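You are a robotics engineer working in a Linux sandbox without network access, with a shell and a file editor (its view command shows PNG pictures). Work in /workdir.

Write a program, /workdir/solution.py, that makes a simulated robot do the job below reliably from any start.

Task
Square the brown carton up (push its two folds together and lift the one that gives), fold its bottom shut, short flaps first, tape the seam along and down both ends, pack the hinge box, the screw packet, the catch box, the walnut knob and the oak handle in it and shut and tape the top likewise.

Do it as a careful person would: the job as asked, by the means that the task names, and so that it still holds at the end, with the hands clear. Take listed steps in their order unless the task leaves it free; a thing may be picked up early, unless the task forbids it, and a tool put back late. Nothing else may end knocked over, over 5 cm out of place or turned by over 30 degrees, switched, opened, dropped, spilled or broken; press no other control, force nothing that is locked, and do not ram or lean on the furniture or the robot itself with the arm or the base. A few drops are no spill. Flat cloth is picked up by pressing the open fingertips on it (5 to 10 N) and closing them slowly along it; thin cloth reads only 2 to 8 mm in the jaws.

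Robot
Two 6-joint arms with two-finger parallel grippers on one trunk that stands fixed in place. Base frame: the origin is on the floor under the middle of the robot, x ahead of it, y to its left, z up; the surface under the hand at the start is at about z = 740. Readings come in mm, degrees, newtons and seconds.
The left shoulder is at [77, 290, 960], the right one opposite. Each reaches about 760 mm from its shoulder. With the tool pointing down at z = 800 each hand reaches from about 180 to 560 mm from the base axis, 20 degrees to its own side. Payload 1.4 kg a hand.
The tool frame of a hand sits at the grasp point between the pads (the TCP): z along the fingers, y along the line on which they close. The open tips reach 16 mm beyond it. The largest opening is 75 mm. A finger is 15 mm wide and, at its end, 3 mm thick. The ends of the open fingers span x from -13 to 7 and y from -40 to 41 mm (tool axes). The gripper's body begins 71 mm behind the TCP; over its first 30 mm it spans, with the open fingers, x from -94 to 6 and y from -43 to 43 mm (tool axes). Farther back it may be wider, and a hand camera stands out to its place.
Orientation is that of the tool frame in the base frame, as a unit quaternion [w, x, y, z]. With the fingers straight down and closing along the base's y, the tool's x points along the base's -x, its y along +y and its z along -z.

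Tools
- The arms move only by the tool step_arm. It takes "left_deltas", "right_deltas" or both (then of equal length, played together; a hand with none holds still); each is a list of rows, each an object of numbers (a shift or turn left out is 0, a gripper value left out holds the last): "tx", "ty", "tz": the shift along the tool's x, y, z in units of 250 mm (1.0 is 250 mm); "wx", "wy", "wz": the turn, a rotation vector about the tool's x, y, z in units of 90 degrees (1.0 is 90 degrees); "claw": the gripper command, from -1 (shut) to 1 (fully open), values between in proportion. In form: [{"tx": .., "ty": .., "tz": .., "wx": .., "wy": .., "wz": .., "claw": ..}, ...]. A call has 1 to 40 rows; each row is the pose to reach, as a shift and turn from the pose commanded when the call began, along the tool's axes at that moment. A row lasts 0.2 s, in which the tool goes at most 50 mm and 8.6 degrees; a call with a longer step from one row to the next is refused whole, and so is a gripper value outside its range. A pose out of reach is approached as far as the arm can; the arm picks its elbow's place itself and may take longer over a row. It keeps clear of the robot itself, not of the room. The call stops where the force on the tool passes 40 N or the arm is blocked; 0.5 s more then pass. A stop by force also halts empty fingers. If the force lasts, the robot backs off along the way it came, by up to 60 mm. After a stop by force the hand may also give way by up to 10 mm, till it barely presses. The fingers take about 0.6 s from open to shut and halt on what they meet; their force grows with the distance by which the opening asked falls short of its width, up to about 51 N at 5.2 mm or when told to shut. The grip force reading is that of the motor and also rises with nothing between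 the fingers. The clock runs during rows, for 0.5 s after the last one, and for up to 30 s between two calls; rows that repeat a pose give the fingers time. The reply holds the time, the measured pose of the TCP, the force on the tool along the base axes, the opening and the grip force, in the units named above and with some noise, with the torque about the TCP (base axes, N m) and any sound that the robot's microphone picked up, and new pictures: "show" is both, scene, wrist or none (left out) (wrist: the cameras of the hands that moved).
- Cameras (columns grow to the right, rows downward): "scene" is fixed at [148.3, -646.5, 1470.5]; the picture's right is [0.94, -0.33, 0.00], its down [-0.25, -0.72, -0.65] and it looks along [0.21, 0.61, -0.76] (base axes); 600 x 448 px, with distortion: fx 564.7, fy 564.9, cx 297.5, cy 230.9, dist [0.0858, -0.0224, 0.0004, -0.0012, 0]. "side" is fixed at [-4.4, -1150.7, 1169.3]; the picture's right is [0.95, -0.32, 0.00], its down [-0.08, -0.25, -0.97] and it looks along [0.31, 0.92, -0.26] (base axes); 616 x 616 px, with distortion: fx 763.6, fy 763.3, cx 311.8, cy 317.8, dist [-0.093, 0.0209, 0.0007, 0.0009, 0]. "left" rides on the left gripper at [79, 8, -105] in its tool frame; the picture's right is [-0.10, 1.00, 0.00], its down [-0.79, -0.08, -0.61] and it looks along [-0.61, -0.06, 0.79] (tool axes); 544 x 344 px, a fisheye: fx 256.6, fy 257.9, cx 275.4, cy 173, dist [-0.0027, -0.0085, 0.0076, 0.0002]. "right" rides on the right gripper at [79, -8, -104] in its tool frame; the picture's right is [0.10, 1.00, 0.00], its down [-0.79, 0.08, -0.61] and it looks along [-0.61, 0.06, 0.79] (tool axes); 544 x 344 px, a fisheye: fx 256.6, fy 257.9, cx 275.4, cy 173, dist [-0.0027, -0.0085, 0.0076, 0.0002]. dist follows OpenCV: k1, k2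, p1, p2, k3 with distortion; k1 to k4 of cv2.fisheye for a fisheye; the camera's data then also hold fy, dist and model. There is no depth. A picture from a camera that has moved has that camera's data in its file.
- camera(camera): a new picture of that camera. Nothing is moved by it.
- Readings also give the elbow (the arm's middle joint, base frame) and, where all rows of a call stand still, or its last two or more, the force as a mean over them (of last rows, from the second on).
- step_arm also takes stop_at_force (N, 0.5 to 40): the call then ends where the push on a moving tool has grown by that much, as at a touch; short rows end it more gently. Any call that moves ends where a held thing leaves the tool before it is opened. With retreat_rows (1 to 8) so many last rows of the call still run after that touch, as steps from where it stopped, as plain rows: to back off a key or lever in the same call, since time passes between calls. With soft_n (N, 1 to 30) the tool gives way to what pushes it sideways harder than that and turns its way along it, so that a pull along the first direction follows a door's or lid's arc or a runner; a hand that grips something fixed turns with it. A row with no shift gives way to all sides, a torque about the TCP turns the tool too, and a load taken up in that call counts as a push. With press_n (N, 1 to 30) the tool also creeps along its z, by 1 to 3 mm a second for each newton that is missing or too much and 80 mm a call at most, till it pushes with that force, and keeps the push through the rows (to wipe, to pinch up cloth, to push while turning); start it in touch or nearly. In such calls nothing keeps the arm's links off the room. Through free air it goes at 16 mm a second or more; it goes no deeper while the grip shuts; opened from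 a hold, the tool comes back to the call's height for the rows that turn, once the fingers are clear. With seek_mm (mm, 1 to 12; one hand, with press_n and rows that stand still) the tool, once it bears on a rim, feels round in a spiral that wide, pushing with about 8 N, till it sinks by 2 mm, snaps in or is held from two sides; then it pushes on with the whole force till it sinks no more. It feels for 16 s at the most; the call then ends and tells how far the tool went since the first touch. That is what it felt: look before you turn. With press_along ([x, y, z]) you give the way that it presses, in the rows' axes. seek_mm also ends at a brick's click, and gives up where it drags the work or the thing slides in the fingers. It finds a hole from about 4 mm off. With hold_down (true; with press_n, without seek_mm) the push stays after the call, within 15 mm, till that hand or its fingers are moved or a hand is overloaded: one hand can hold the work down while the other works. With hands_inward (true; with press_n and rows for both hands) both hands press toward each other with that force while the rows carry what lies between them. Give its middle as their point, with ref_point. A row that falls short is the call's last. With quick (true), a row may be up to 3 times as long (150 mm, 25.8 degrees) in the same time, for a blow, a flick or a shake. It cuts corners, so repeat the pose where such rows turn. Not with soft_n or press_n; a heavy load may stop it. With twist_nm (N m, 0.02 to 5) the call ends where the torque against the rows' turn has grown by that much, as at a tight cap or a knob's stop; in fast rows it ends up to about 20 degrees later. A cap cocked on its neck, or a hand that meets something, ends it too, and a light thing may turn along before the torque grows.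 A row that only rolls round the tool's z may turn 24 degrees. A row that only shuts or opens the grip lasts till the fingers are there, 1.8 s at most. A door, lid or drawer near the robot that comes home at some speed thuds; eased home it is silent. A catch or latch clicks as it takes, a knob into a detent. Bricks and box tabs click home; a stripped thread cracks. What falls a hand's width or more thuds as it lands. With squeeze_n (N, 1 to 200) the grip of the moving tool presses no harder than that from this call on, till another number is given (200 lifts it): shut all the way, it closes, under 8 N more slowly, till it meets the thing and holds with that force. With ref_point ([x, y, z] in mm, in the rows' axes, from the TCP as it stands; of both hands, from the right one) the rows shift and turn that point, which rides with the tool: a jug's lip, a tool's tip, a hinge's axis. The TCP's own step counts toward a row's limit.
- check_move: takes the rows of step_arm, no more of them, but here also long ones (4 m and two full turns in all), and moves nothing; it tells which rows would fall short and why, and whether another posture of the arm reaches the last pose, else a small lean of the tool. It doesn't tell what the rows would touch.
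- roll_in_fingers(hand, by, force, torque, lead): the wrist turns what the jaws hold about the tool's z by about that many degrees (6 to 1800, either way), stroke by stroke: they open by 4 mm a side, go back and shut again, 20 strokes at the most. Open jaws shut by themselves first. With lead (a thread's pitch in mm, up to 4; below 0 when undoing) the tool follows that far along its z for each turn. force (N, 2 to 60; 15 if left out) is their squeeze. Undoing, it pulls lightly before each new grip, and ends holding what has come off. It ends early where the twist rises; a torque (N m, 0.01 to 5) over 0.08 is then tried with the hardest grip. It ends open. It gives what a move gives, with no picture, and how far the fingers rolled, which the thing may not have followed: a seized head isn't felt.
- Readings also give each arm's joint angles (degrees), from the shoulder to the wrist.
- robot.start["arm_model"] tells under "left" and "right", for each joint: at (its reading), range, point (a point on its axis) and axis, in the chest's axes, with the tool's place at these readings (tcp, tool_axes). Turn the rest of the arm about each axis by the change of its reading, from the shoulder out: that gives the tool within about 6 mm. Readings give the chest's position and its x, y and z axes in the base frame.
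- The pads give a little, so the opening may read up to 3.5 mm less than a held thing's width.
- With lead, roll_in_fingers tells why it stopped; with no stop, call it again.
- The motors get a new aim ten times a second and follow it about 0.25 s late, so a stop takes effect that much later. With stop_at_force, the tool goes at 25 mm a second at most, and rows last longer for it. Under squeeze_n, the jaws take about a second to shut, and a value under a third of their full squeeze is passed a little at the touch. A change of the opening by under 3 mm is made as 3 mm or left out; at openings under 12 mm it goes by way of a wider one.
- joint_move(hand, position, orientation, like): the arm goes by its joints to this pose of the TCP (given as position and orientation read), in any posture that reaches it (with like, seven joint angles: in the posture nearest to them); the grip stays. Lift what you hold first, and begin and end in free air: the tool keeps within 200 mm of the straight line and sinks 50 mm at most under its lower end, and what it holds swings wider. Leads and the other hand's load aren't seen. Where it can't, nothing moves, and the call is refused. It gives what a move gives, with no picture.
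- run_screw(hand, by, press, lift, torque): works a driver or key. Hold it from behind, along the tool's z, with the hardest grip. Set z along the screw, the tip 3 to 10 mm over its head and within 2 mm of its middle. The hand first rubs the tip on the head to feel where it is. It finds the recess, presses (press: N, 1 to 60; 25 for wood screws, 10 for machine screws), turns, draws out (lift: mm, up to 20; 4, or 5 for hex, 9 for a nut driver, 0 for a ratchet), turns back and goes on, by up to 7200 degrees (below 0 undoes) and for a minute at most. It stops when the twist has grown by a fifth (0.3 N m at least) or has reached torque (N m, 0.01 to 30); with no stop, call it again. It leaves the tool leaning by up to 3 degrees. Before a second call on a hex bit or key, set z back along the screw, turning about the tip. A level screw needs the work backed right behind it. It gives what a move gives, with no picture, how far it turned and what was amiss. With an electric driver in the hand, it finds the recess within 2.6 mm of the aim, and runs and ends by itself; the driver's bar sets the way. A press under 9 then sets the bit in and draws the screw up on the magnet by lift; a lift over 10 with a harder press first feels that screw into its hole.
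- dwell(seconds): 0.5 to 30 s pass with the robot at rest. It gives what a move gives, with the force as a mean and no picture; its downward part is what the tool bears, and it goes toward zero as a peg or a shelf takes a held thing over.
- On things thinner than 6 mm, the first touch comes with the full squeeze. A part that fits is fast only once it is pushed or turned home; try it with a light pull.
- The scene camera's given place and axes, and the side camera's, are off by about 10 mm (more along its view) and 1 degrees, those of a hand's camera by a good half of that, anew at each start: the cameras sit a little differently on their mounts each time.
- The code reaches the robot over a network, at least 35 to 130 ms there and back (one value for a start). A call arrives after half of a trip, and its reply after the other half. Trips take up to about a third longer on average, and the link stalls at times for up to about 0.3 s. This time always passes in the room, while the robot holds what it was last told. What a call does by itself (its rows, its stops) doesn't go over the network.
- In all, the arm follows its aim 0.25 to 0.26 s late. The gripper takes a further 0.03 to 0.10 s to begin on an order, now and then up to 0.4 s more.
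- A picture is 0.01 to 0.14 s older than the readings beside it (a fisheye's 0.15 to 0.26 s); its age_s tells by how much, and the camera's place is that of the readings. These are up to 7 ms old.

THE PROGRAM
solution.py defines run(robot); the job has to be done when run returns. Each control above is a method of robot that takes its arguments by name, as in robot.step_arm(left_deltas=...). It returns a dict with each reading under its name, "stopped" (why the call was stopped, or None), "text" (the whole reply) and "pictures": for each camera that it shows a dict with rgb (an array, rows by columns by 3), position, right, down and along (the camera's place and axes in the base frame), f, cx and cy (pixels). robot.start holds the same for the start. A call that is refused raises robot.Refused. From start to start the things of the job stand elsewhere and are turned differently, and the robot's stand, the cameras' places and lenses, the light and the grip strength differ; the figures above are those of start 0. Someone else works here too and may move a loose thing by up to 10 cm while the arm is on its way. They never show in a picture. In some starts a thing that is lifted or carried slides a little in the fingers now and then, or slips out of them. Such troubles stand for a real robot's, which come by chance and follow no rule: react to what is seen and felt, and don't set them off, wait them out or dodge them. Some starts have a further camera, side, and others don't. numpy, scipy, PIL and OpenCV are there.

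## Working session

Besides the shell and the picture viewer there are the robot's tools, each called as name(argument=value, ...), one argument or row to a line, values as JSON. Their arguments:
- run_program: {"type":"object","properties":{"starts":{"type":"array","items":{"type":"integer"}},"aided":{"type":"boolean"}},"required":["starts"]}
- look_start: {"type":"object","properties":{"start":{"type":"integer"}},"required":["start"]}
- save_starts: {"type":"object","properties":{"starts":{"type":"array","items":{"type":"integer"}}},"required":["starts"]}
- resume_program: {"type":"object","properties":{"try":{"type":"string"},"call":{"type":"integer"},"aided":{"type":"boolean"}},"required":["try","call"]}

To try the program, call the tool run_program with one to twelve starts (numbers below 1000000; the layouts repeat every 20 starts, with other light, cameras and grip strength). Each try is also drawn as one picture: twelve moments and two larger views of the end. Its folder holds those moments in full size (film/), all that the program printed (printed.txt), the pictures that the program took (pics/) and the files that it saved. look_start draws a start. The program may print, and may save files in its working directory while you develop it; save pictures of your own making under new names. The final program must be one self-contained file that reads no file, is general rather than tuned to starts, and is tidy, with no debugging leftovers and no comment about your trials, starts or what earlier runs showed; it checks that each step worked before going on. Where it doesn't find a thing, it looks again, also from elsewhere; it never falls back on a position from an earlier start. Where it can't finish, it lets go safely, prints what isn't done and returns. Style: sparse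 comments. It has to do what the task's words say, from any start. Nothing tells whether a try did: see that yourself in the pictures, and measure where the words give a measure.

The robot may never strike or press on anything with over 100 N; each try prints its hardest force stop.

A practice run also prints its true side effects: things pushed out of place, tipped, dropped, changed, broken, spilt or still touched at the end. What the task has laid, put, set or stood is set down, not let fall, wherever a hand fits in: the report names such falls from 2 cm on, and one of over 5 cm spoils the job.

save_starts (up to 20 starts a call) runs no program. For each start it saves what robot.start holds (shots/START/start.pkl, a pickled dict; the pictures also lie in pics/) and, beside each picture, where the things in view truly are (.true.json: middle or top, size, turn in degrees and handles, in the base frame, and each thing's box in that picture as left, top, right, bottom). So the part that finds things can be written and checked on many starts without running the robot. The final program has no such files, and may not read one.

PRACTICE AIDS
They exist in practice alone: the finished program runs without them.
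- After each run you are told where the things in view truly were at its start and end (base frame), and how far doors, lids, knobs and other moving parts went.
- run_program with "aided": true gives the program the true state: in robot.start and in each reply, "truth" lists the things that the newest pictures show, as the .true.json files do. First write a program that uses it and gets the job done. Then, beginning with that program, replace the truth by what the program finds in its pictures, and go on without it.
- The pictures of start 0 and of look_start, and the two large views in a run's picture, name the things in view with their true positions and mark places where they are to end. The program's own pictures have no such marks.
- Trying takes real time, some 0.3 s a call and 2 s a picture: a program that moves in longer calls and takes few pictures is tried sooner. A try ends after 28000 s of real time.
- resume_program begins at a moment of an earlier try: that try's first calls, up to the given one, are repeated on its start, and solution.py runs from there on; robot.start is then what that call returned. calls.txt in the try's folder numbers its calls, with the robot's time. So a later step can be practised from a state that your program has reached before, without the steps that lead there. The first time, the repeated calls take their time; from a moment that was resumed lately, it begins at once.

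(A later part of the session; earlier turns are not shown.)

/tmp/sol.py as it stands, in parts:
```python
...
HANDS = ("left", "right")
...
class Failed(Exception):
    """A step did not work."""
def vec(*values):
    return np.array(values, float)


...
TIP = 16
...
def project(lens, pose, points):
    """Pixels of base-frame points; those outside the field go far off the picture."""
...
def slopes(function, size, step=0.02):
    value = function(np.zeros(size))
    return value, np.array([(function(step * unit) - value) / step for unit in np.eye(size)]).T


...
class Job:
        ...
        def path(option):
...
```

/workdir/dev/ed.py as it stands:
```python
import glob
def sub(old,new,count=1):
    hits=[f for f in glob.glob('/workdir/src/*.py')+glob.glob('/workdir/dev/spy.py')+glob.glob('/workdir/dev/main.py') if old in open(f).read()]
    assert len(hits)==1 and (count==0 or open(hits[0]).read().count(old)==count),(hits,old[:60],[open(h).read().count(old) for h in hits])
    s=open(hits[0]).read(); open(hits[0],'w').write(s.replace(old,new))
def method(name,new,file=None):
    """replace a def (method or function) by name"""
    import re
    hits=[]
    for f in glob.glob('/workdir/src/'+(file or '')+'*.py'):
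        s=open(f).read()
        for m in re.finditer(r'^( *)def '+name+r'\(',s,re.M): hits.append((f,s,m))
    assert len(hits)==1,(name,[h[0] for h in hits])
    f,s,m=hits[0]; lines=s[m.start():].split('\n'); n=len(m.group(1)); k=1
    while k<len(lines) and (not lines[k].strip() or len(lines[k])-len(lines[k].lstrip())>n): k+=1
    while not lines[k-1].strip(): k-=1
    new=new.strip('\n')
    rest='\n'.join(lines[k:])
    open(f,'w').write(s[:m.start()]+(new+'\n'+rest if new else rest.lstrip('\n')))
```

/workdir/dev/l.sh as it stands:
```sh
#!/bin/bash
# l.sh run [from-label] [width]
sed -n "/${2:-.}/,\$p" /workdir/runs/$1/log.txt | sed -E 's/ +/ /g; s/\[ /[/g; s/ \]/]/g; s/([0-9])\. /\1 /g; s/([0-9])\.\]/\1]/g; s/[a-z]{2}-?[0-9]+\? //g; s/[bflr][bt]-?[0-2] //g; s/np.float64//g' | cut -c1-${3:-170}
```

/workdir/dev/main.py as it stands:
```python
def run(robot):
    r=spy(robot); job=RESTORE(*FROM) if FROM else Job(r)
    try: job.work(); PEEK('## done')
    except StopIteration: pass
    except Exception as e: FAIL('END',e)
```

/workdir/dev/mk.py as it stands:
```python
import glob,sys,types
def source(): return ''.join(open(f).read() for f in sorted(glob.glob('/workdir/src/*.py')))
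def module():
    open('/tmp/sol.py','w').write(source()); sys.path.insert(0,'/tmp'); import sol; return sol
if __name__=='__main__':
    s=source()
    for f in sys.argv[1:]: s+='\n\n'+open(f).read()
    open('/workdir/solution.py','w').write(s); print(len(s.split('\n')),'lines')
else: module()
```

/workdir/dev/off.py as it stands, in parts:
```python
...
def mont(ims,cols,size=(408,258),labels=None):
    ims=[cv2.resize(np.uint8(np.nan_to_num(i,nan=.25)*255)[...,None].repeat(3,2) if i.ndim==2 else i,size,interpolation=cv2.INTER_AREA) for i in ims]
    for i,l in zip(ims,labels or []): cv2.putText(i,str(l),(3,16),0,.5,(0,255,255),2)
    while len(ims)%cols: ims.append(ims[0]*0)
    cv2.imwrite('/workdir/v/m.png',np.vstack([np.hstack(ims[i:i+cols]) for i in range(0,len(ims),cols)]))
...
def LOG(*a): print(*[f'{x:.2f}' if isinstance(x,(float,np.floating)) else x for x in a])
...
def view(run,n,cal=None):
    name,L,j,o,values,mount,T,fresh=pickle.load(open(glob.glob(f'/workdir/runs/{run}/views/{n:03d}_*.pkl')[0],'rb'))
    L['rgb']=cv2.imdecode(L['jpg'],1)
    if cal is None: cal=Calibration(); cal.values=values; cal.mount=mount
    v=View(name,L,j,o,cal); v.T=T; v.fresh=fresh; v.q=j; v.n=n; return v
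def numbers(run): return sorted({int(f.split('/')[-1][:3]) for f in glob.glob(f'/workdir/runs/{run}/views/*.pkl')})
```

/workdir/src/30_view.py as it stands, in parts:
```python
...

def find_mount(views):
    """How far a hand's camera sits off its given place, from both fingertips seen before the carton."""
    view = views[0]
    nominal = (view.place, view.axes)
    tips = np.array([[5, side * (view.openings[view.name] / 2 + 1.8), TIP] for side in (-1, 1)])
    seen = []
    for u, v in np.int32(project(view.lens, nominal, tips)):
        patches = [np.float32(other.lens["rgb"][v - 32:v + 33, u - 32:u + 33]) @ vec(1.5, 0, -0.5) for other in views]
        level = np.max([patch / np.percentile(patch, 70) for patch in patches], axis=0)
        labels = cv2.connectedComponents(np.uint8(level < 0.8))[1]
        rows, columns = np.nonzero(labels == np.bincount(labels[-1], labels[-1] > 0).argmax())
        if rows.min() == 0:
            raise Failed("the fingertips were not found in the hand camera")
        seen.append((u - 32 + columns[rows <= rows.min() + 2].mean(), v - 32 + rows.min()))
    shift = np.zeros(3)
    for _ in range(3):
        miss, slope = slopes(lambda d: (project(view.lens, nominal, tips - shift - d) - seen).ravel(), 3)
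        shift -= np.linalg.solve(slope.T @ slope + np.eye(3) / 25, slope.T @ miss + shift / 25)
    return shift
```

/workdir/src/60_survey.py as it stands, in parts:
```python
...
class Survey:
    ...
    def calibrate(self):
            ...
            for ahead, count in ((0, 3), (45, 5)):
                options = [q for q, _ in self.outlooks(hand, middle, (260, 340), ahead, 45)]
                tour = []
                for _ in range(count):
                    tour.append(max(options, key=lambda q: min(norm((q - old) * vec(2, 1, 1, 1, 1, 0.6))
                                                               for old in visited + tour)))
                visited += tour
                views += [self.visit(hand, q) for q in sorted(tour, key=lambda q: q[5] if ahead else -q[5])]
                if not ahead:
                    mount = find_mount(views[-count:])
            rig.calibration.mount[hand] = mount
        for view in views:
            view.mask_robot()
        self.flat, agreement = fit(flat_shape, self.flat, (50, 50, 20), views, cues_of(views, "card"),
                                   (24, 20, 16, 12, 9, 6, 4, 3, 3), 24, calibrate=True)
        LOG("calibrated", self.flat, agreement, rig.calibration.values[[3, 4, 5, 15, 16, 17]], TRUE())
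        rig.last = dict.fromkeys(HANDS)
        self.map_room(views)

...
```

```bash
cd /workdir && ls runs | tail -8 && dev/l.sh 070_start4 . 220 | head -50; cat dev/off.py; for s in 0 2 3 4 10; do grep -E "calibrated|floor" runs/070_start$s/log.txt | head -3 | cut -c1-200; done
```

```text
068_start3
068_start4
069_start1
070_start0
070_start10
070_start2
070_start3
070_start4
0 ## look round 0
0 room [610.5 -224.6 -85.8] [346.6 426.1 -89.3]
38 calibrated [355.6 -209.4 -98.2] 0.88 [-2.4 -1.1 -0.3 -2.8 -2 -0.6] | C[357, -202, 742] y-98 t0 lw2 rw2 
38 room [601.7 -228.4 -86.1] [341 437.2 -89.6]
40 gun [333.1 -515.2 342.1] 0.62 0.83 | [334, -498, 769] -17 t0
42 screw packet [578.5 270 61.8 7.5] 0.69 1.00 | [576, 261, 763] 63 t0
42 hinge box [500.1 316.7 54.9 8] 0.41 1.00 | [494, 306, 761] 52 t0
42 walnut knob [441 227.6 3.6 6.1] 0.88 1.00 | [434, 214, 765] -32 t0
42 catch box [527.7 187.1 56.2 4.5] 0.80 0.93 | [520, 175, 759] 56 t0
42 oak handle [436.5 132.9 152.3 5.2] 0.79 0.99 | [430, 116, 760] -26 t0
42 ## square the carton 104
47 flat [356.6 -211.2 -98.4] 0.88 | C[357, -202, 742] y-98 t0 lw2 rw2 
47 room to square -24.19
47 flat goal [380 -110 -88] 13.27
47 stances [(30, 0, 0, 14), (-15, 0, 80, 7)]
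52 floor 9.07 1.18 [2.8 0.4 4] [-1.6 0.2 4.1]
60 flat [373 -118.7 -84.9] 0.96 | C[374, -113, 742] y-85 t0 lw2 rw2 
64 floor 6.42 2.10 [-1.6 4.1 7.5] [3.8 -3.2 5.7]
67 push 4.50 [337 3.1 -5.7] -0.50 [-1.7 20.1 14.9] [-0.1 -14.4 3.8] | C[376, -121, 742] y-85 t0 lw2 rw2 
69 push 18 [337.6 5.2 -5.5] [-1.3 26.5 16.5] [1.4 -22.7 1.6] | C[376, -121, 742] y-85 t0 lw2 rw2 
70 > stopped in row 5 (left hand): the force on the tool passed its limit at 41 N (the readings are from after the stop); the commanded pose is now the measured one
70 FAILED square the carton a move ended early: stopped in row 5 (left hand): the force on the tool passed its limit at 41 N (the readings are from after the stop); the commanded pose is now the measured one [('square', 
71 failed | C[376, -122, 742] y-84 t0 lw2 rw2 
73 ## square the carton 181
80 flat [371.7 -118 -84] 0.80 | C[373, -111, 742] y-84 t0? lw2 rw2 
80 room to square 10.13
84 floor 6.81 2.43 [-0.6 4.9 7.8] [0 -0.4 4.5]
87 push 4.50 [337.6 4.2 -6] -0.74 [-0.4 19.7 14.5] [-0.5 -12.4 2.4] | C[373, -111, 742] y-84 t0? lw2 rw2 
89 push 18 [337 5.9 -5.9] [-1.7 27.3 15.7] [0.5 -22.8 1.7] | C[373, -111, 742] y-84 t0? lw2 rw2 
90 > stopped in row 4 (left hand): the force on the tool passed its limit at 40 N (the readings are from after the stop); the commanded pose is now the measured one
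90 FAILED square the carton a move ended early: stopped in row 4 (left hand): the force on the tool passed its limit at 40 N (the readings are from after the stop); the commanded pose is now the measured one [('square', 
91 failed | C[373, -111, 742] y-84 t0? lw2 rw2 
93 ## square the carton 227
100 flat [370.8 -119.8 -83.3] 0.82 | C[373, -111, 742] y-84 t0? lw2 rw2 
100 room to square 6.96
104 floor 7.27 2.53 [-1.2 4.8 7.4] [2.6 -4.3 6.8]
107 push 4.50 [337.6 3.8 -5.8] -0.48 [-0.1 20.7 14.1] [3.7 -18.7 3] | C[373, -111, 742] y-84 t0? lw2 rw2 
109 push 18 [336.6 3.5 -6.2] [-3.8 27.9 15] [3.2 -24.7 1.9] | C[373, -111, 742] y-84 t0? lw2 rw2 
110 > stopped in row 5 (left hand): the force on the tool passed its limit at 42 N (the readings are from after the stop); the commanded pose is now the measured one
110 FAILED square the carton a move ended early: stopped in row 5 (left hand): the force on the tool passed its limit at 42 N (the readings are from after the stop); the commanded pose is now the measured one [('square',
111 failed | C[373, -111, 742] y-84 t0? lw2 rw2 
113 ## square the carton 268
120 flat [370.9 -119.3 -82.5] 0.97 | C[372, -113, 742] y-82 t0 lw2 rw2 
120 room to square 4.26
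120 flat goal [380 -110 -88] 13.27
120 stances [(30, 0, 0, 14), (30, 0, 0, 14)]
124 floor 6.40 1.79 [0.6 2.4 5.9] [-0.4 -0.9 5.1]
132 flat [378.9 -117.2 -87] 0.81 | C[381, -111, 742] y-87 t0? lw2 rw2 
136 floor 5.86 2.35 [-1.5 3.9 7.6] [-0.1 -1.6 6.2]
139 push 4.50 [336.4 4 -5.1] -0.37 [0 20.2 14.1] [-0.4 -16.6 2.8] | C[381, -111, 742] y-87 t0? lw2 
import sys; sys.path.insert(0,'/workdir/dev')
import mk,pickle,json,time; from sol import *
np.set_printoptions(precision=1,suppress=True,linewidth=200)
def tool(r,h): w=r[h+'_orientation']; return vec(*r[h+'_position']),Rotation.from_quat([*w[1:],w[0]]).as_matrix()
def mkview(name,c,r,cal): return View(name,c,{h:inverse(h,*tool(r,h)) for h in HANDS},{h:r[h+'_opening'] for h in HANDS},cal)
def start(i):
    s=pickle.load(open(f'/workdir/shots/{i}/start.pkl','rb'))
    T={t['name']:t for j in (i%20,i%20+20) for c in('scene','left','right','side') for t in json.load(open(f'/workdir/shots/{j}/pics/000_{c}.true.json'))['things']}
    return s,T
def draw(v,faces,col=(0,255,0),im=None):
    im=v.lens['rgb'][...,::-1].copy() if im is None else im
    for o in project(v.lens,v.pose,rim_points(faces,6)).reshape(len(faces),-1,2):
        o=o[o[:,0]>-1e3]
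        if len(o)>1: cv2.polylines(im,[np.int32(o*8)],True,col,1,cv2.LINE_AA,3)
    return im
def mont(ims,cols,size=(408,258),labels=None):
    ims=[cv2.resize(np.uint8(np.nan_to_num(i,nan=.25)*255)[...,None].repeat(3,2) if i.ndim==2 else i,size,interpolation=cv2.INTER_AREA) for i in ims]
    for i,l in zip(ims,labels or []): cv2.putText(i,str(l),(3,16),0,.5,(0,255,255),2)
    while len(ims)%cols: ims.append(ims[0]*0)
    cv2.imwrite('/workdir/v/m.png',np.vstack([np.hstack(ims[i:i+cols]) for i in range(0,len(ims),cols)]))
def survey(run):
    V,values,mount,flat,T=pickle.load(open(f'/workdir/runs/{run}/survey.pkl','rb'))
    cal=Calibration(); cal.values=values; cal.mount=mount
    return [View(*v,cal) for v in V],cal,flat,T
import glob,sol
def LOG(*a): print(*[f'{x:.2f}' if isinstance(x,(float,np.floating)) else x for x in a])
sol.LOG=sol.PEEK=LOG; sol.TRUE=sol.BOX=sol.WHERE=lambda *a:""
def view(run,n,cal=None):
    name,L,j,o,values,mount,T,fresh=pickle.load(open(glob.glob(f'/workdir/runs/{run}/views/{n:03d}_*.pkl')[0],'rb'))
    L['rgb']=cv2.imdecode(L['jpg'],1)
    if cal is None: cal=Calibration(); cal.values=values; cal.mount=mount
    v=View(name,L,j,o,cal); v.T=T; v.fresh=fresh; v.q=j; v.n=n; return v
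def numbers(run): return sorted({int(f.split('/')[-1][:3]) for f in glob.glob(f'/workdir/runs/{run}/views/*.pkl')})
39 calibrated [ 321.4 -127.3  -79. ] 0.94 [ 3.5  0.5 -0.4  2.4  2.5  0. ] | C[326, -127, 742] y-79 t0 bb0 fb0 lb0? rb-0 bt0 ft0 lt0? rt-0 lw2 rw2 
57 floor 0.34 4.54 [-1.4  8.  12.9] [-0.6  0.2  0.4]
70 floor -0.95 1.81 [-1.8  6.2 10.8] [ 3.  -1.1  4.1]
39 calibrated [ 399.9 -123.1  -77.1] 0.98 [ 0.  -0.9  1.7 -2.9  0.7  0.4] | C[403, -121, 742] y-77 t0 bb0 fb0 lb0? rb-0 bt0 ft0 lt0? rt-0 lw2 rw2 
53 floor -0.73 1.51 [-0.5  4.   9.2] [-1.1 -0.1  5.7]
66 floor -1.03 0.07 [-0.6  4.3  7.4] [-0.5  0.1  5.6]
38 calibrated [ 393.  -119.6  -91.2] 0.94 [4.4 0.4 1.1 0.8 0.  0.6] | C[397, -117, 742] y-92 t0 bb0 fb0? lb0? rb-0 bt0 ft0 lt0? rt-0 lw2? rw2 
55 floor 0.41 -0.40 [-1.9  1.4  4.7] [-1.5 -0.3  3.5]
67 floor 0.36 0.34 [-2.1  3.2  5.8] [-1.9 -3.5  8. ]
38 calibrated [ 355.6 -209.4  -98.2] 0.88 [-2.4 -1.1 -0.3 -2.8 -2.  -0.6] | C[357, -202, 742] y-98 t0 bb0 fb0 lb0 rb-0 bt0? ft0 lt0 rt-0? lw2 rw2 
52 floor 9.07 1.18 [2.8 0.4 4. ] [-1.6  0.2  4.1]
64 floor 6.42 2.10 [-1.6  4.1  7.5] [ 3.8 -3.2  5.7]
38 calibrated [ 386.  -182.6 -112. ] 0.90 [-0.3  0.3  2.   1.8 -2.1 -3.1] | C[390, -185, 742] y-111 t0 bb0 fb0 lb0 rb-0 bt0 ft0 lt0? rt-0? lw2 rw2 
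52 floor -1.21 4.27 [-0.5  1.   3.3] [ 0.8 -0.6  6.1]
65 floor -1.71 2.21 [-2.4  2.9  5.6] [-0.5 -3.   7.5]
```

```bash
cd /workdir && cat > /tmp/a.py <<'E'
from off import *
import os
for run in sorted(os.listdir('runs')):
    if not os.path.isdir(f'runs/{run}/views'): continue
    ns=numbers(run)
    if not ns or ns[0]>0: continue
    ns=[n for n in ns if n>39]
    if not ns: continue
    try: v=view(run,ns[0])
    except Exception as e: continue
    c=v.calibration
    print(run,c.mount['left'],c.mount['right'],c.values[:12],c.values[12:24])
run='070_start4'
ims=[]
for n in numbers(run):
    if n>38: break
    v=view(run,n)
    if v.name=='left':
        im=v.lens['rgb'][...,::-1].copy()
        tips = np.array([[5, side * (v.openings[v.name] / 2 + 1.8), TIP] for side in (-1, 1)])
        for u in project(v.lens,(v.place,v.axes),tips): cv2.circle(im,tuple(np.int32(u)),3,(0,255,0),1)
        for u in project(v.lens,(v.place+view(run,42).calibration.mount['left'],v.axes),tips): cv2.circle(im,tuple(np.int32(u)),3,(0,0,255),1)
        ims.append(im)
mont(ims[:6],3,(544,344))
E
PYTHONPATH=dev python3 /tmp/a.py | sed -E 's/ +/ /g' | tail -22
```

```text
Traceback (most recent call last):
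  File "/tmp/a.py", line 1, in <module>
    from off import *
  File "/workdir/dev/off.py", line 2, in <module>
    import mk,pickle,json,time; from sol import *
    ^^^^^^^^^^^^^^^^^^^^^^^^^^
  File "/workdir/dev/mk.py", line 9, in <module>
    else: module()
          ~~~~~~^^
  File "/workdir/dev/mk.py", line 4, in module
    open('/tmp/sol.py','w').write(source()); sys.path.insert(0,'/tmp'); import sol; return sol
                                                                        ^^^^^^^^^^
  File "/tmp/sol.py", line 8, in <module>
    import cv2
ModuleNotFoundError: No module named 'cv2'
```

View /workdir/v/m.png

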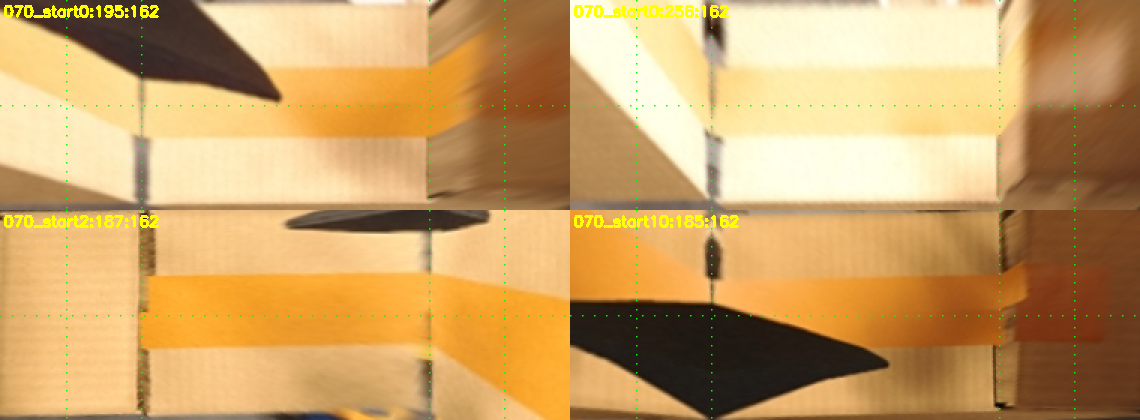

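```bash
cd /workdir && cat > dev/py <<'E'
#!/bin/bash
cd /workdir; PYTHONPATH=/workdir/dev:$PYTHONPATH exec python3 "$@"
E
chmod +x dev/py; dev/py /tmp/a.py | sed -E 's/ +/ /g' | tail -16
```

```text
065_start2 [-4.8 -2.6 7.3] [-5.2 2.4 3.6] [ 0.3 0.3 -0.1 0.1 -0.9 1.9 1.8 -0.6 -0.1 0.2 -0.8 0. ] [-0.2 -0.5 -0.2 -2.7 0.7 0.7 -2.3 2.5 3.5 0.4 0.3 0.3]
065_start3 [-0.2 -0.4 -1.2] [-2.3 -2.7 -0.3] [-0.1 0.6 0.2 4. 0.5 1.1 -0.7 5.2 7.2 0.4 0.1 -0.1] [ 0.1 -0.4 0.3 0.6 0. 0.6 -0.2 -4.5 2.3 0.2 0. 0.1]
065_start6 [-2.5 -3.1 4.5] [ 1. 5.4 -10. ] [-0.1 0.1 -0.1 -2.8 0.8 1. -0.2 -1.9 3. 0.2 -0.3 0.1] [-0.3 -0.1 0.2 1.8 2.3 0.4 0.1 -1. 5.7 -0.2 0.3 0.1]
065_start8 [-0.9 3.9 6.6] [-3.7 3.1 -1.7] [ 0.4 0.3 -0. 1.7 -2.7 0.4 0.1 4.8 2.9 0.4 0.3 0. ] [-0.3 -0.4 0.3 2.9 0.8 0.4 -0.9 -5.4 3.5 -0.2 -0.3 0.1]
066_start1 [ 2.2 0.5 -0.1] [-3.5 2.3 9.3] [-0.1 -0. 0.3 -0.8 1.5 3.7 1.4 -0.3 4.2 -0.1 -0.4 0.2] [ 0.3 -0.4 -0.1 -3.1 -0.3 -1.6 -1.5 2.5 1.9 -0.4 -0.1 -0.1]
068_start10 [7.1 3.4 1.9] [ 9.7 -7.7 -11. ] [-0.1 0.1 -0.2 -0.4 0.3 1.9 0.7 3.7 1.8 0.1 0.3 0.1] [ 0.4 -0.4 0.3 1.9 -2.1 -3.1 0.9 -5. 2.5 0. 0.2 -0.2]
068_start2 [-4.9 -2.6 7.4] [-5.1 1.9 3.2] [ 0.4 0.2 0.1 0. -0.9 1.7 1.8 -0.5 1.3 0.2 -0.6 0.2] [-0.3 -0.5 0.1 -3. 0.7 0.5 -2.5 2.5 2.6 0.2 0.2 0.3]
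068_start3 [ 0.2 -0.4 -1.3] [-2.4 -2.7 -0.3] [-0.2 0.3 -0.2 4.5 0.4 1.1 -0.9 6.4 6.1 0.5 0.2 -0.1] [ 0.1 -0.4 0.2 0.7 0. 0.6 -0.3 -5.5 2.7 0.1 0.1 0.1]
068_start4 [ -9.3 -13.5 9.1] [ 4. -2.9 -8.6] [ 0.6 0.6 0.6 -2.3 -1.1 -0.4 2.1 7.7 6.4 -0.4 1.9 -0.4] [ 0.2 -0.5 -0.2 -2.7 -2. -0.7 -0.1 -4. 3.9 0.1 0.6 -0.1]
070_start0 [-5.9 -4.9 2. ] [ 1.7 -8.9 -10.6] [ 0.3 0.4 -0.4 3.5 0.5 -0.4 -1. 5.4 3.2 0.4 -0. -0. ] [-0.6 -0. 0.2 2.4 2.5 0. 0.5 -6.6 5.5 0.1 0.2 0.1]
070_start10 [7.1 3.5 1.9] [ 9.7 -7.7 -10.9] [-0.1 0.1 -0.2 -0.3 0.3 2. 0.7 3.6 1.8 0.1 0.3 0. ] [ 0.4 -0.4 0.3 1.8 -2.1 -3.1 1. -5. 2.6 0. 0.2 -0.2]
070_start2 [-5. -2.7 7.4] [-5.1 1.9 3.2] [ 0.4 0.2 0.2 0. -0.9 1.7 1.6 -0.7 1.3 0.2 -0.6 0.2] [-0.3 -0.5 0. -2.9 0.7 0.4 -2.4 2.7 2.7 0.2 0.2 0.3]
070_start3 [ 0.2 -0.4 -1.3] [-1.9 -2.2 -0.6] [-0.2 0.3 -0.2 4.4 0.4 1.1 -0.9 6.2 6. 0.5 0.2 -0.1] [ 0.1 -0.3 0.1 0.8 0. 0.6 -0.3 -5.2 2.3 0.2 -0. 0.2]
070_start4 [ -9.8 -13.8 9.8] [ 4. -2.9 -8.9] [ 0.6 0.6 0.6 -2.4 -1.1 -0.3 2. 7.8 6.8 -0.5 2. -0.4] [ 0.3 -0.5 -0.1 -2.8 -2. -0.6 0.1 -4. 3.5 0.1 0.6 -0.1]
```

View /workdir/v/m.png

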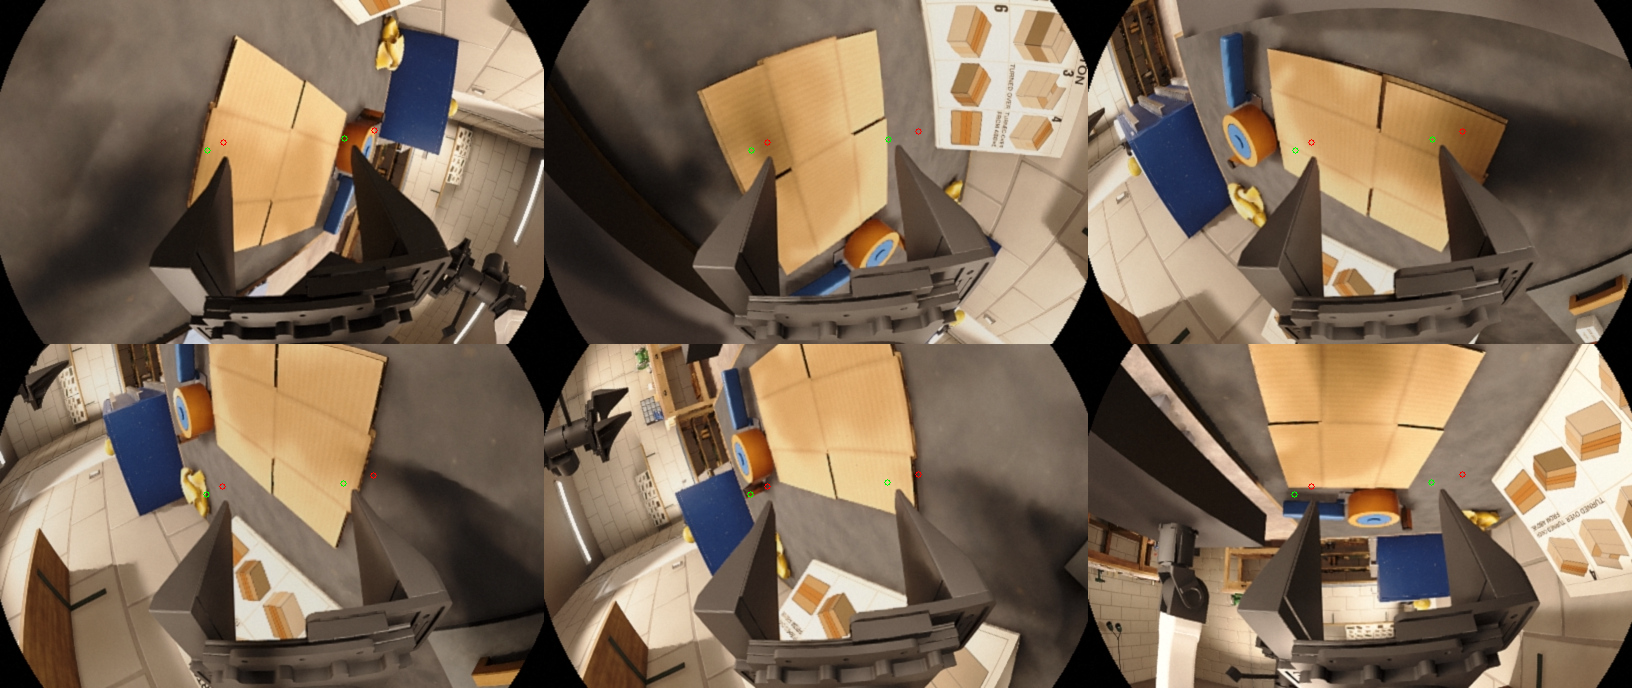

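```bash
cd /workdir && cat > /tmp/a.py <<'E'
from off import *
import os
ims=[]
for run in '070_start0 066_start1 070_start2 070_start3 070_start4 065_start6 065_start8 070_start10'.split():
    V=[view(run,n) for n in numbers(run) if 0<n<=39]
    old=view(run,[n for n in numbers(run) if n>39][0]).calibration.mount
    for h in HANDS:
        views=[v for v in V if v.name==h]; v=views[0]
        nominal=(v.place,v.axes)
        tips = np.array([[5, side * (v.openings[v.name] / 2 + 1.8), TIP] for side in (-1, 1)])
        level=np.max([cv2.GaussianBlur(np.float32(o.lens['rgb'])@np.float32([1.5,0,-1]),(0,0),.6) for o in views],axis=0)
        for (u,w),o in zip(np.int32(project(v.lens,nominal,tips)),project(v.lens,(v.place+old[h],v.axes),tips)):
            p=level[w-32:w+33,u-32:u+33]
            lo,hi=np.percentile(p,(3,60))
            labels = cv2.connectedComponents(np.uint8(p < .35*lo+.65*hi))[1]
            rows, columns = np.nonzero(labels == np.bincount(labels[-1], labels[-1] > 0).argmax())
            im=cv2.resize(np.uint8(np.clip(p/hi*220,0,255)),None,fx=3,fy=3,interpolation=0)[...,None].repeat(3,2)
            cv2.circle(im,(int(3*columns[rows <= rows.min() + 2].mean()+1),3*rows.min()+1),3,(0,255,0),1)
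            cv2.circle(im,tuple(np.int32(3*(o-(u-32,w-32))+1)),5,(0,0,255),1)
            ims.append(im)
mont(ims,8,(195,195))
E
dev/py /tmp/a.py
```

```text
(no output)
```

View /workdir/v/m.png

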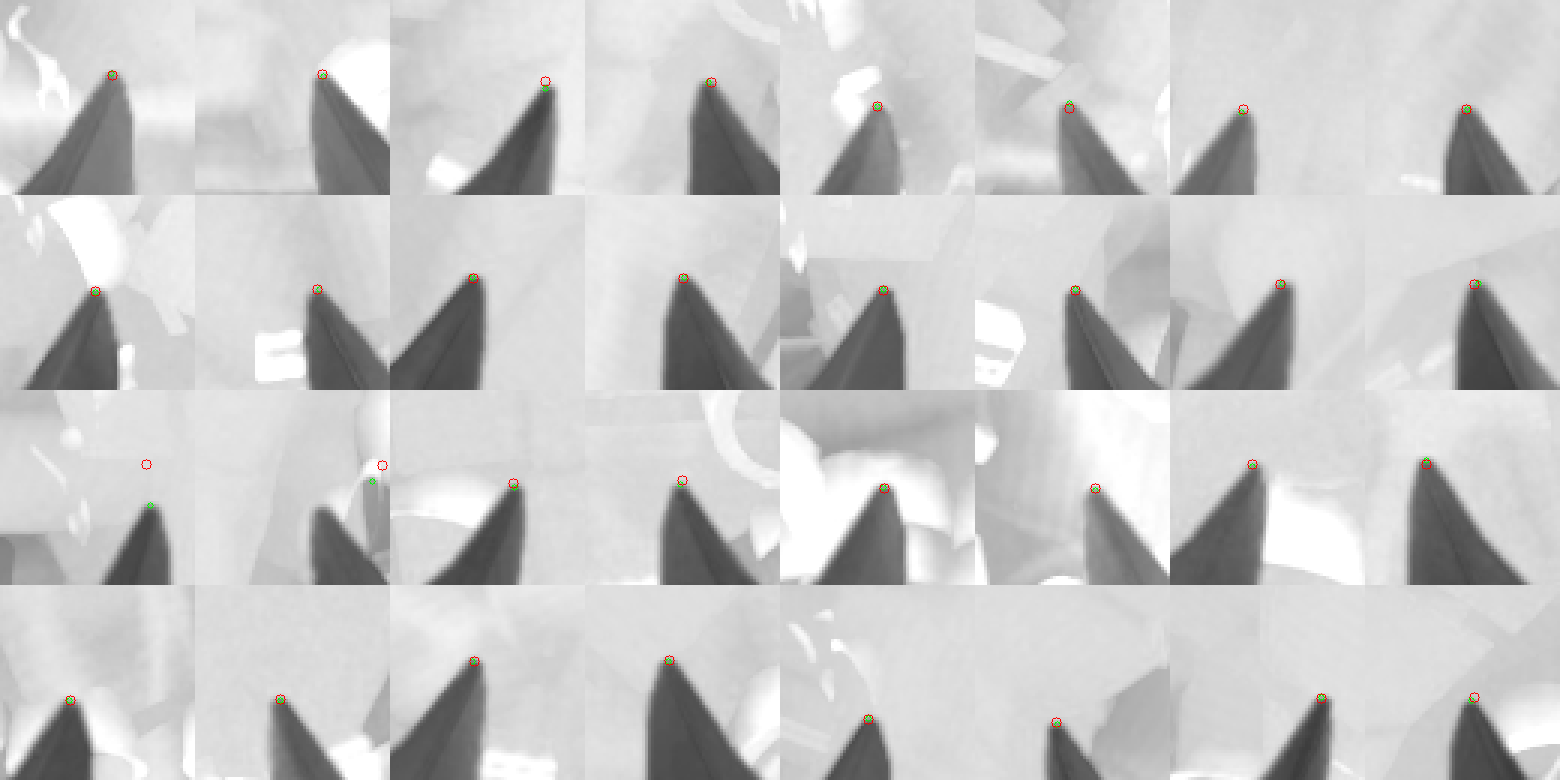

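```bash
cd /workdir && cat > /tmp/e.py <<'E'
from ed import *
method('find_mount','''
def find_mount(views):
    """How far a hand's camera sits off its given place, from the fingertips: they stay dark in all its pictures."""
    view = views[0]
    nominal = (view.place, view.axes)
    tips = np.array([[5, side * (view.openings[view.name] / 2 + 1.8), TIP] for side in (-1, 1)])
    level = np.max([np.float32(other.lens["rgb"]) @ np.float32([1.5, 0, -1]) for other in views], axis=0)
    rows, columns = np.mgrid[-8:15, -14:15]
    wedge = np.clip(np.min([rows + 0.7, 2 + 0.27 * rows - columns, 1.7 + 0.66 * rows + columns], axis=0), 0, 1)
    seen = []
    for (u, v), template in zip(np.int32(project(view.lens, nominal, tips)) - 50, (wedge, wedge[:, ::-1])):
        patch = level[v:v + 100, u:u + 100]
        patch = np.log(np.clip(patch, 40, np.percentile(patch, 60)))
        match = cv2.resize(cv2.matchTemplate(patch, np.float32(-template), cv2.TM_CCOEFF_NORMED), None, None, 3, 3,
                           cv2.INTER_CUBIC)
        _, likeness, _, corner = cv2.minMaxLoc(match)
        LOG("tip", likeness)
        if likeness < 0.7:
            raise Failed("the fingertips were not found in the hand camera")
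        seen.append((vec(*corner) - 1) / 3 + (u + 14, v + 8))
    shift = np.zeros(3)
    for _ in range(3):
        miss, slope = slopes(lambda d: (project(view.lens, nominal, tips - shift - d) - seen).ravel(), 3)
        shift -= np.linalg.solve(slope.T @ slope + np.eye(3) / 25, slope.T @ miss + shift / 25)
    return shift
''')
sub('''                if not ahead:
                    mount = find_mount(views[-count:])
            rig.calibration.mount[hand] = mount
''','''            rig.calibration.mount[hand] = find_mount([view for view in views if view.name == hand])
''')
E
dev/py /tmp/e.py; cat > /tmp/a.py <<'E'
from off import *
L=[]
sol.LOG=lambda *a:L.append(a[1])
for run in '070_start0 066_start1 070_start2 070_start3 070_start4 065_start6 065_start8 070_start10'.split():
    V=[view(run,n) for n in numbers(run) if 0<n<=39]
    old=view(run,[n for n in numbers(run) if n>39][0]).calibration.mount
    for h in HANDS:
        m=find_mount([v for v in V if v.name==h]); print(run,h,m,m-old[h],np.round(L[-2:],2).tolist())
E
dev/py /tmp/a.py
```

```text
070_start0 left [-6.7 -5.4  1.9] [-0.8 -0.4 -0. ] [0.96, 0.93]
070_start0 right [  2.3  -8.1 -10.4] [0.6 0.7 0.2] [0.94, 0.97]
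066_start1 left [ 1.3  0.1 -0.4] [-0.9 -0.4 -0.3] [0.91, 0.95]
066_start1 right [-3.8  2.7  8.7] [-0.3  0.3 -0.5] [0.95, 0.96]
070_start2 left [-5.3 -2.9  6.9] [-0.4 -0.3 -0.5] [0.96, 0.94]
070_start2 right [-6.1  2.2  3. ] [-1.   0.3 -0.3] [0.94, 0.96]
070_start3 left [-0.5 -0.8 -1.7] [-0.7 -0.4 -0.4] [0.97, 0.93]
070_start3 right [-2.5 -2.3 -0.8] [-0.6 -0.1 -0.2] [0.95, 0.95]
070_start4 left [ 7.4 -8.3 -4.9] [ 17.2   5.5 -14.7] [0.97, 0.94]
070_start4 right [ 3.9 -2.5 -7.9] [-0.1  0.4  1. ] [0.96, 0.98]
065_start6 left [-3.1 -3.3  4.8] [-0.6 -0.2  0.3] [0.97, 0.91]
065_start6 right [-0.2  5.6 -9.1] [-1.2  0.2  0.9] [0.94, 0.98]
065_start8 left [-1.2  3.7  6.3] [-0.2 -0.2 -0.3] [0.97, 0.95]
065_start8 right [-4.5  3.6 -1.7] [-0.8  0.5  0.1] [0.95, 0.97]
070_start10 left [6.8 3.1 1.8] [-0.3 -0.4 -0.1] [0.97, 0.95]
070_start10 right [  9.6  -7.  -10.4] [-0.1  0.7  0.5] [0.94, 0.97]
```

```bash
cd /workdir && dev/py - <<'E'
from ed import *
sub('''        LOG("tip", likeness)
''','')
sub("(u + 14, v + 8))","(u + 14, v + 8.5))")
E
cat dev/unwrap.py | head -12; grep -hE "^[0-9]+ (box|##)" runs/070_start3/log.txt | sed -E 's/ +/ /g' | cut -c1-190
```

```text
import sys; sys.path.insert(0,'/workdir/dev')
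from off import *
import re
def boxes(run):
    out=[]
    for l in open(f'/workdir/runs/{run}/log.txt'):
        m=re.match(r'(\d+) box \[(.*?)\]',l)
        if m: out.append((int(m[1]),vec(*map(float,m[2].split()))))
    return out
def unwrap(v,box):
    s,t=np.meshgrid(np.arange(-190,190.),np.arange(70,-70.,-1))
    P=np.stack([np.clip(s,-96,96),t,2-np.maximum(abs(s)-96,0)],-1)
0 ## look round 0
42 ## square the carton 106
90 box [ 369.2 -92.9 -105.6 -1.6 -5.3 -0.4 -12.3 0. ] 0.75 | [371. -88.] -105.6 | C[370, -90, 742] y-106 t0 bb0 fb0? lb0 rb-0 bt0 ft0? lt1 rt0 lw91 rw91 
90 ## turn the bottom up 250
106 box [ 399.4 -177. -49.7 -8.8 -3.3 25. -8.1 0.1] 0.94 | [ 402. -173.5] -48.6 | C[346, -210, 854] y-48 t90 bb-6 fb0 lb0 rb-0 bt1? ft-0 lt1 rt0? lw81 rw81 
106 ## fold the short bottom flaps 303
123 box [ 398.4 -176.4 -48.4 -1.9 0.5 95.2 -11.2 85. ] 0.93 | [ 402. -171.] -47.9 | C[351, -214, 854] y-48 t90 bb-6 fb-1 lb100 rb99 bt1? ft0 lt1 rt0? lw88 rw88 
123 ## fold the long bottom flaps 360
134 box [ 399.5 -171.5 -47.2 -4.3 48.4 92.2 49.5 79.1] 0.85 | [ 399.5 -169.5] -48.3 | C[347, -212, 854] y-48 t90 bb53 fb53 lb100 rb99 bt1? ft0 lt1? rt0 lw87 rw87 
134 ## turn the tape gun 403
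143 ## tape the bottom 427
184 box [ 395.2 -181.5 -44.6 -3.4 61.8 85. 80.4 75.5] 0.77 | [ 397.5 -178.5] -44.2 | C[349, -224, 854] y-44 t90 bb91 fb91 lb100 rb99 bt0 ft1? lt1 rt0? lw87 rw87 
184 ## tape the bottom 641
224 box [ 396.1 -189.8 -42.2 -2.5 77.4 79.6 79.6 75.6] 0.78 | [ 399. -186.] -41.6 | C[352, -234, 854] y-42 t90 bb91 fb91 lb100 rb99 bt0 ft1? lt1 rt0? lw87 rw87 
228 ## tip the carton over 859
243 box [ 425.7 -130. -78. 3.4 -7.1 -3.6 -6.7 -1.5] 0.85 | [ 427. -130.] -78.11011 | C[426, -127, 875] y-78 t180 bb91 fb91 lb99 rb99 bt1? ft1 lt1 rt1 lw87 rw87 
243 ## turn the top up 905
259 box [426.7 -89.7 -45.4 1.8 -2.7 -1.5 -12.3 3.5] 0.91 | [429.5 -86.5] -45.8 | C[475, -37, 790] y-46 t90 bb91? fb91 lb99 rb99? bt1 ft-9 lt1 rt1 lw87 rw87 
259 ## pack the screw packet 960
278 box [425.9 -90. -45.5 3. 0.6 1.2 -15.3 4. ] 0.99 | [429.5 -86.5] -45.8 | C[476, -38, 790] y-46 t90 bb91 fb91? lb98? rb98 bt-0 ft-9 lt1 rt1 lw87 rw87 
278 ## pack the hinge box 1017
296 box [425.9 -90.2 -45.5 2.8 -1.1 1.2 -14.9 3.6] 0.99 | [429.5 -87. ] -45.6 | C[475, -38, 790] y-46 t90 bb90 fb91? lb98? rb97 bt-1 ft-9 lt1 rt1 lw87 rw87 
296 ## pack the walnut knob 1065
315 box [423.2 -88.3 -46.2 2.7 -0.3 0.9 25. 1. ] 0.94 | [426.5 -85. ] -46.5 | C[473, -36, 790] y-47 t90 bb90 fb91? lb97? rb97 bt-1 ft-9 lt-2 rt1 lw87 rw87 
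315 ## pack the catch box 1118
334 box [422.8 -88. -46.2 3.1 -0.5 1.1 25. 1.6] 0.95 | [426.5 -85. ] -46.5 | C[473, -36, 790] y-47 t90 bb90 fb90? lb97? rb97 bt-1 ft-9 lt-2 rt1 lw87 rw87 
334 ## pack the oak handle 1167
351 box [422.8 -88.1 -46. 3.2 -0.5 1.2 25. 1.2] 0.93 | [426.5 -85. ] -46.5 | C[473, -36, 790] y-46 t90 bb90 fb90? lb97? rb96 bt-1 ft-9 lt-2 rt1 lw87 rw87 
351 ## fold the long top flaps 1218
362 box [423.7 -88.1 -44.5 1.1 49.6 -1.8 49.4 0.2] 0.94 | [426. -85.] -46.3 | C[472, -37, 790] y-46 t90 bb90 fb90? lb95 rb95 bt66 ft67 lt-2 rt-0 lw87 rw87 
362 ## tape the top 1268
405 box [287.1 64.8 -62.1 4.8 90. 91.9 89.1 91.6] 0.24 | [265. 115.] -60.3 | C[321, 151, 790] y-60 t90 bb90 fb90 lb90 rb90 bt94 ft79 lt-17 rt8 lw87 rw87 
414 box [281.7 73.1 -59.9 0.6 87.5 80.3 98. 80.2] 0.26 | [265. 115.] -60.3 | C[321, 151, 790] y-60 t90 bb90 fb90 lb90? rb90 bt94 ft79 lt-17 rt8 lw87 rw87 
```

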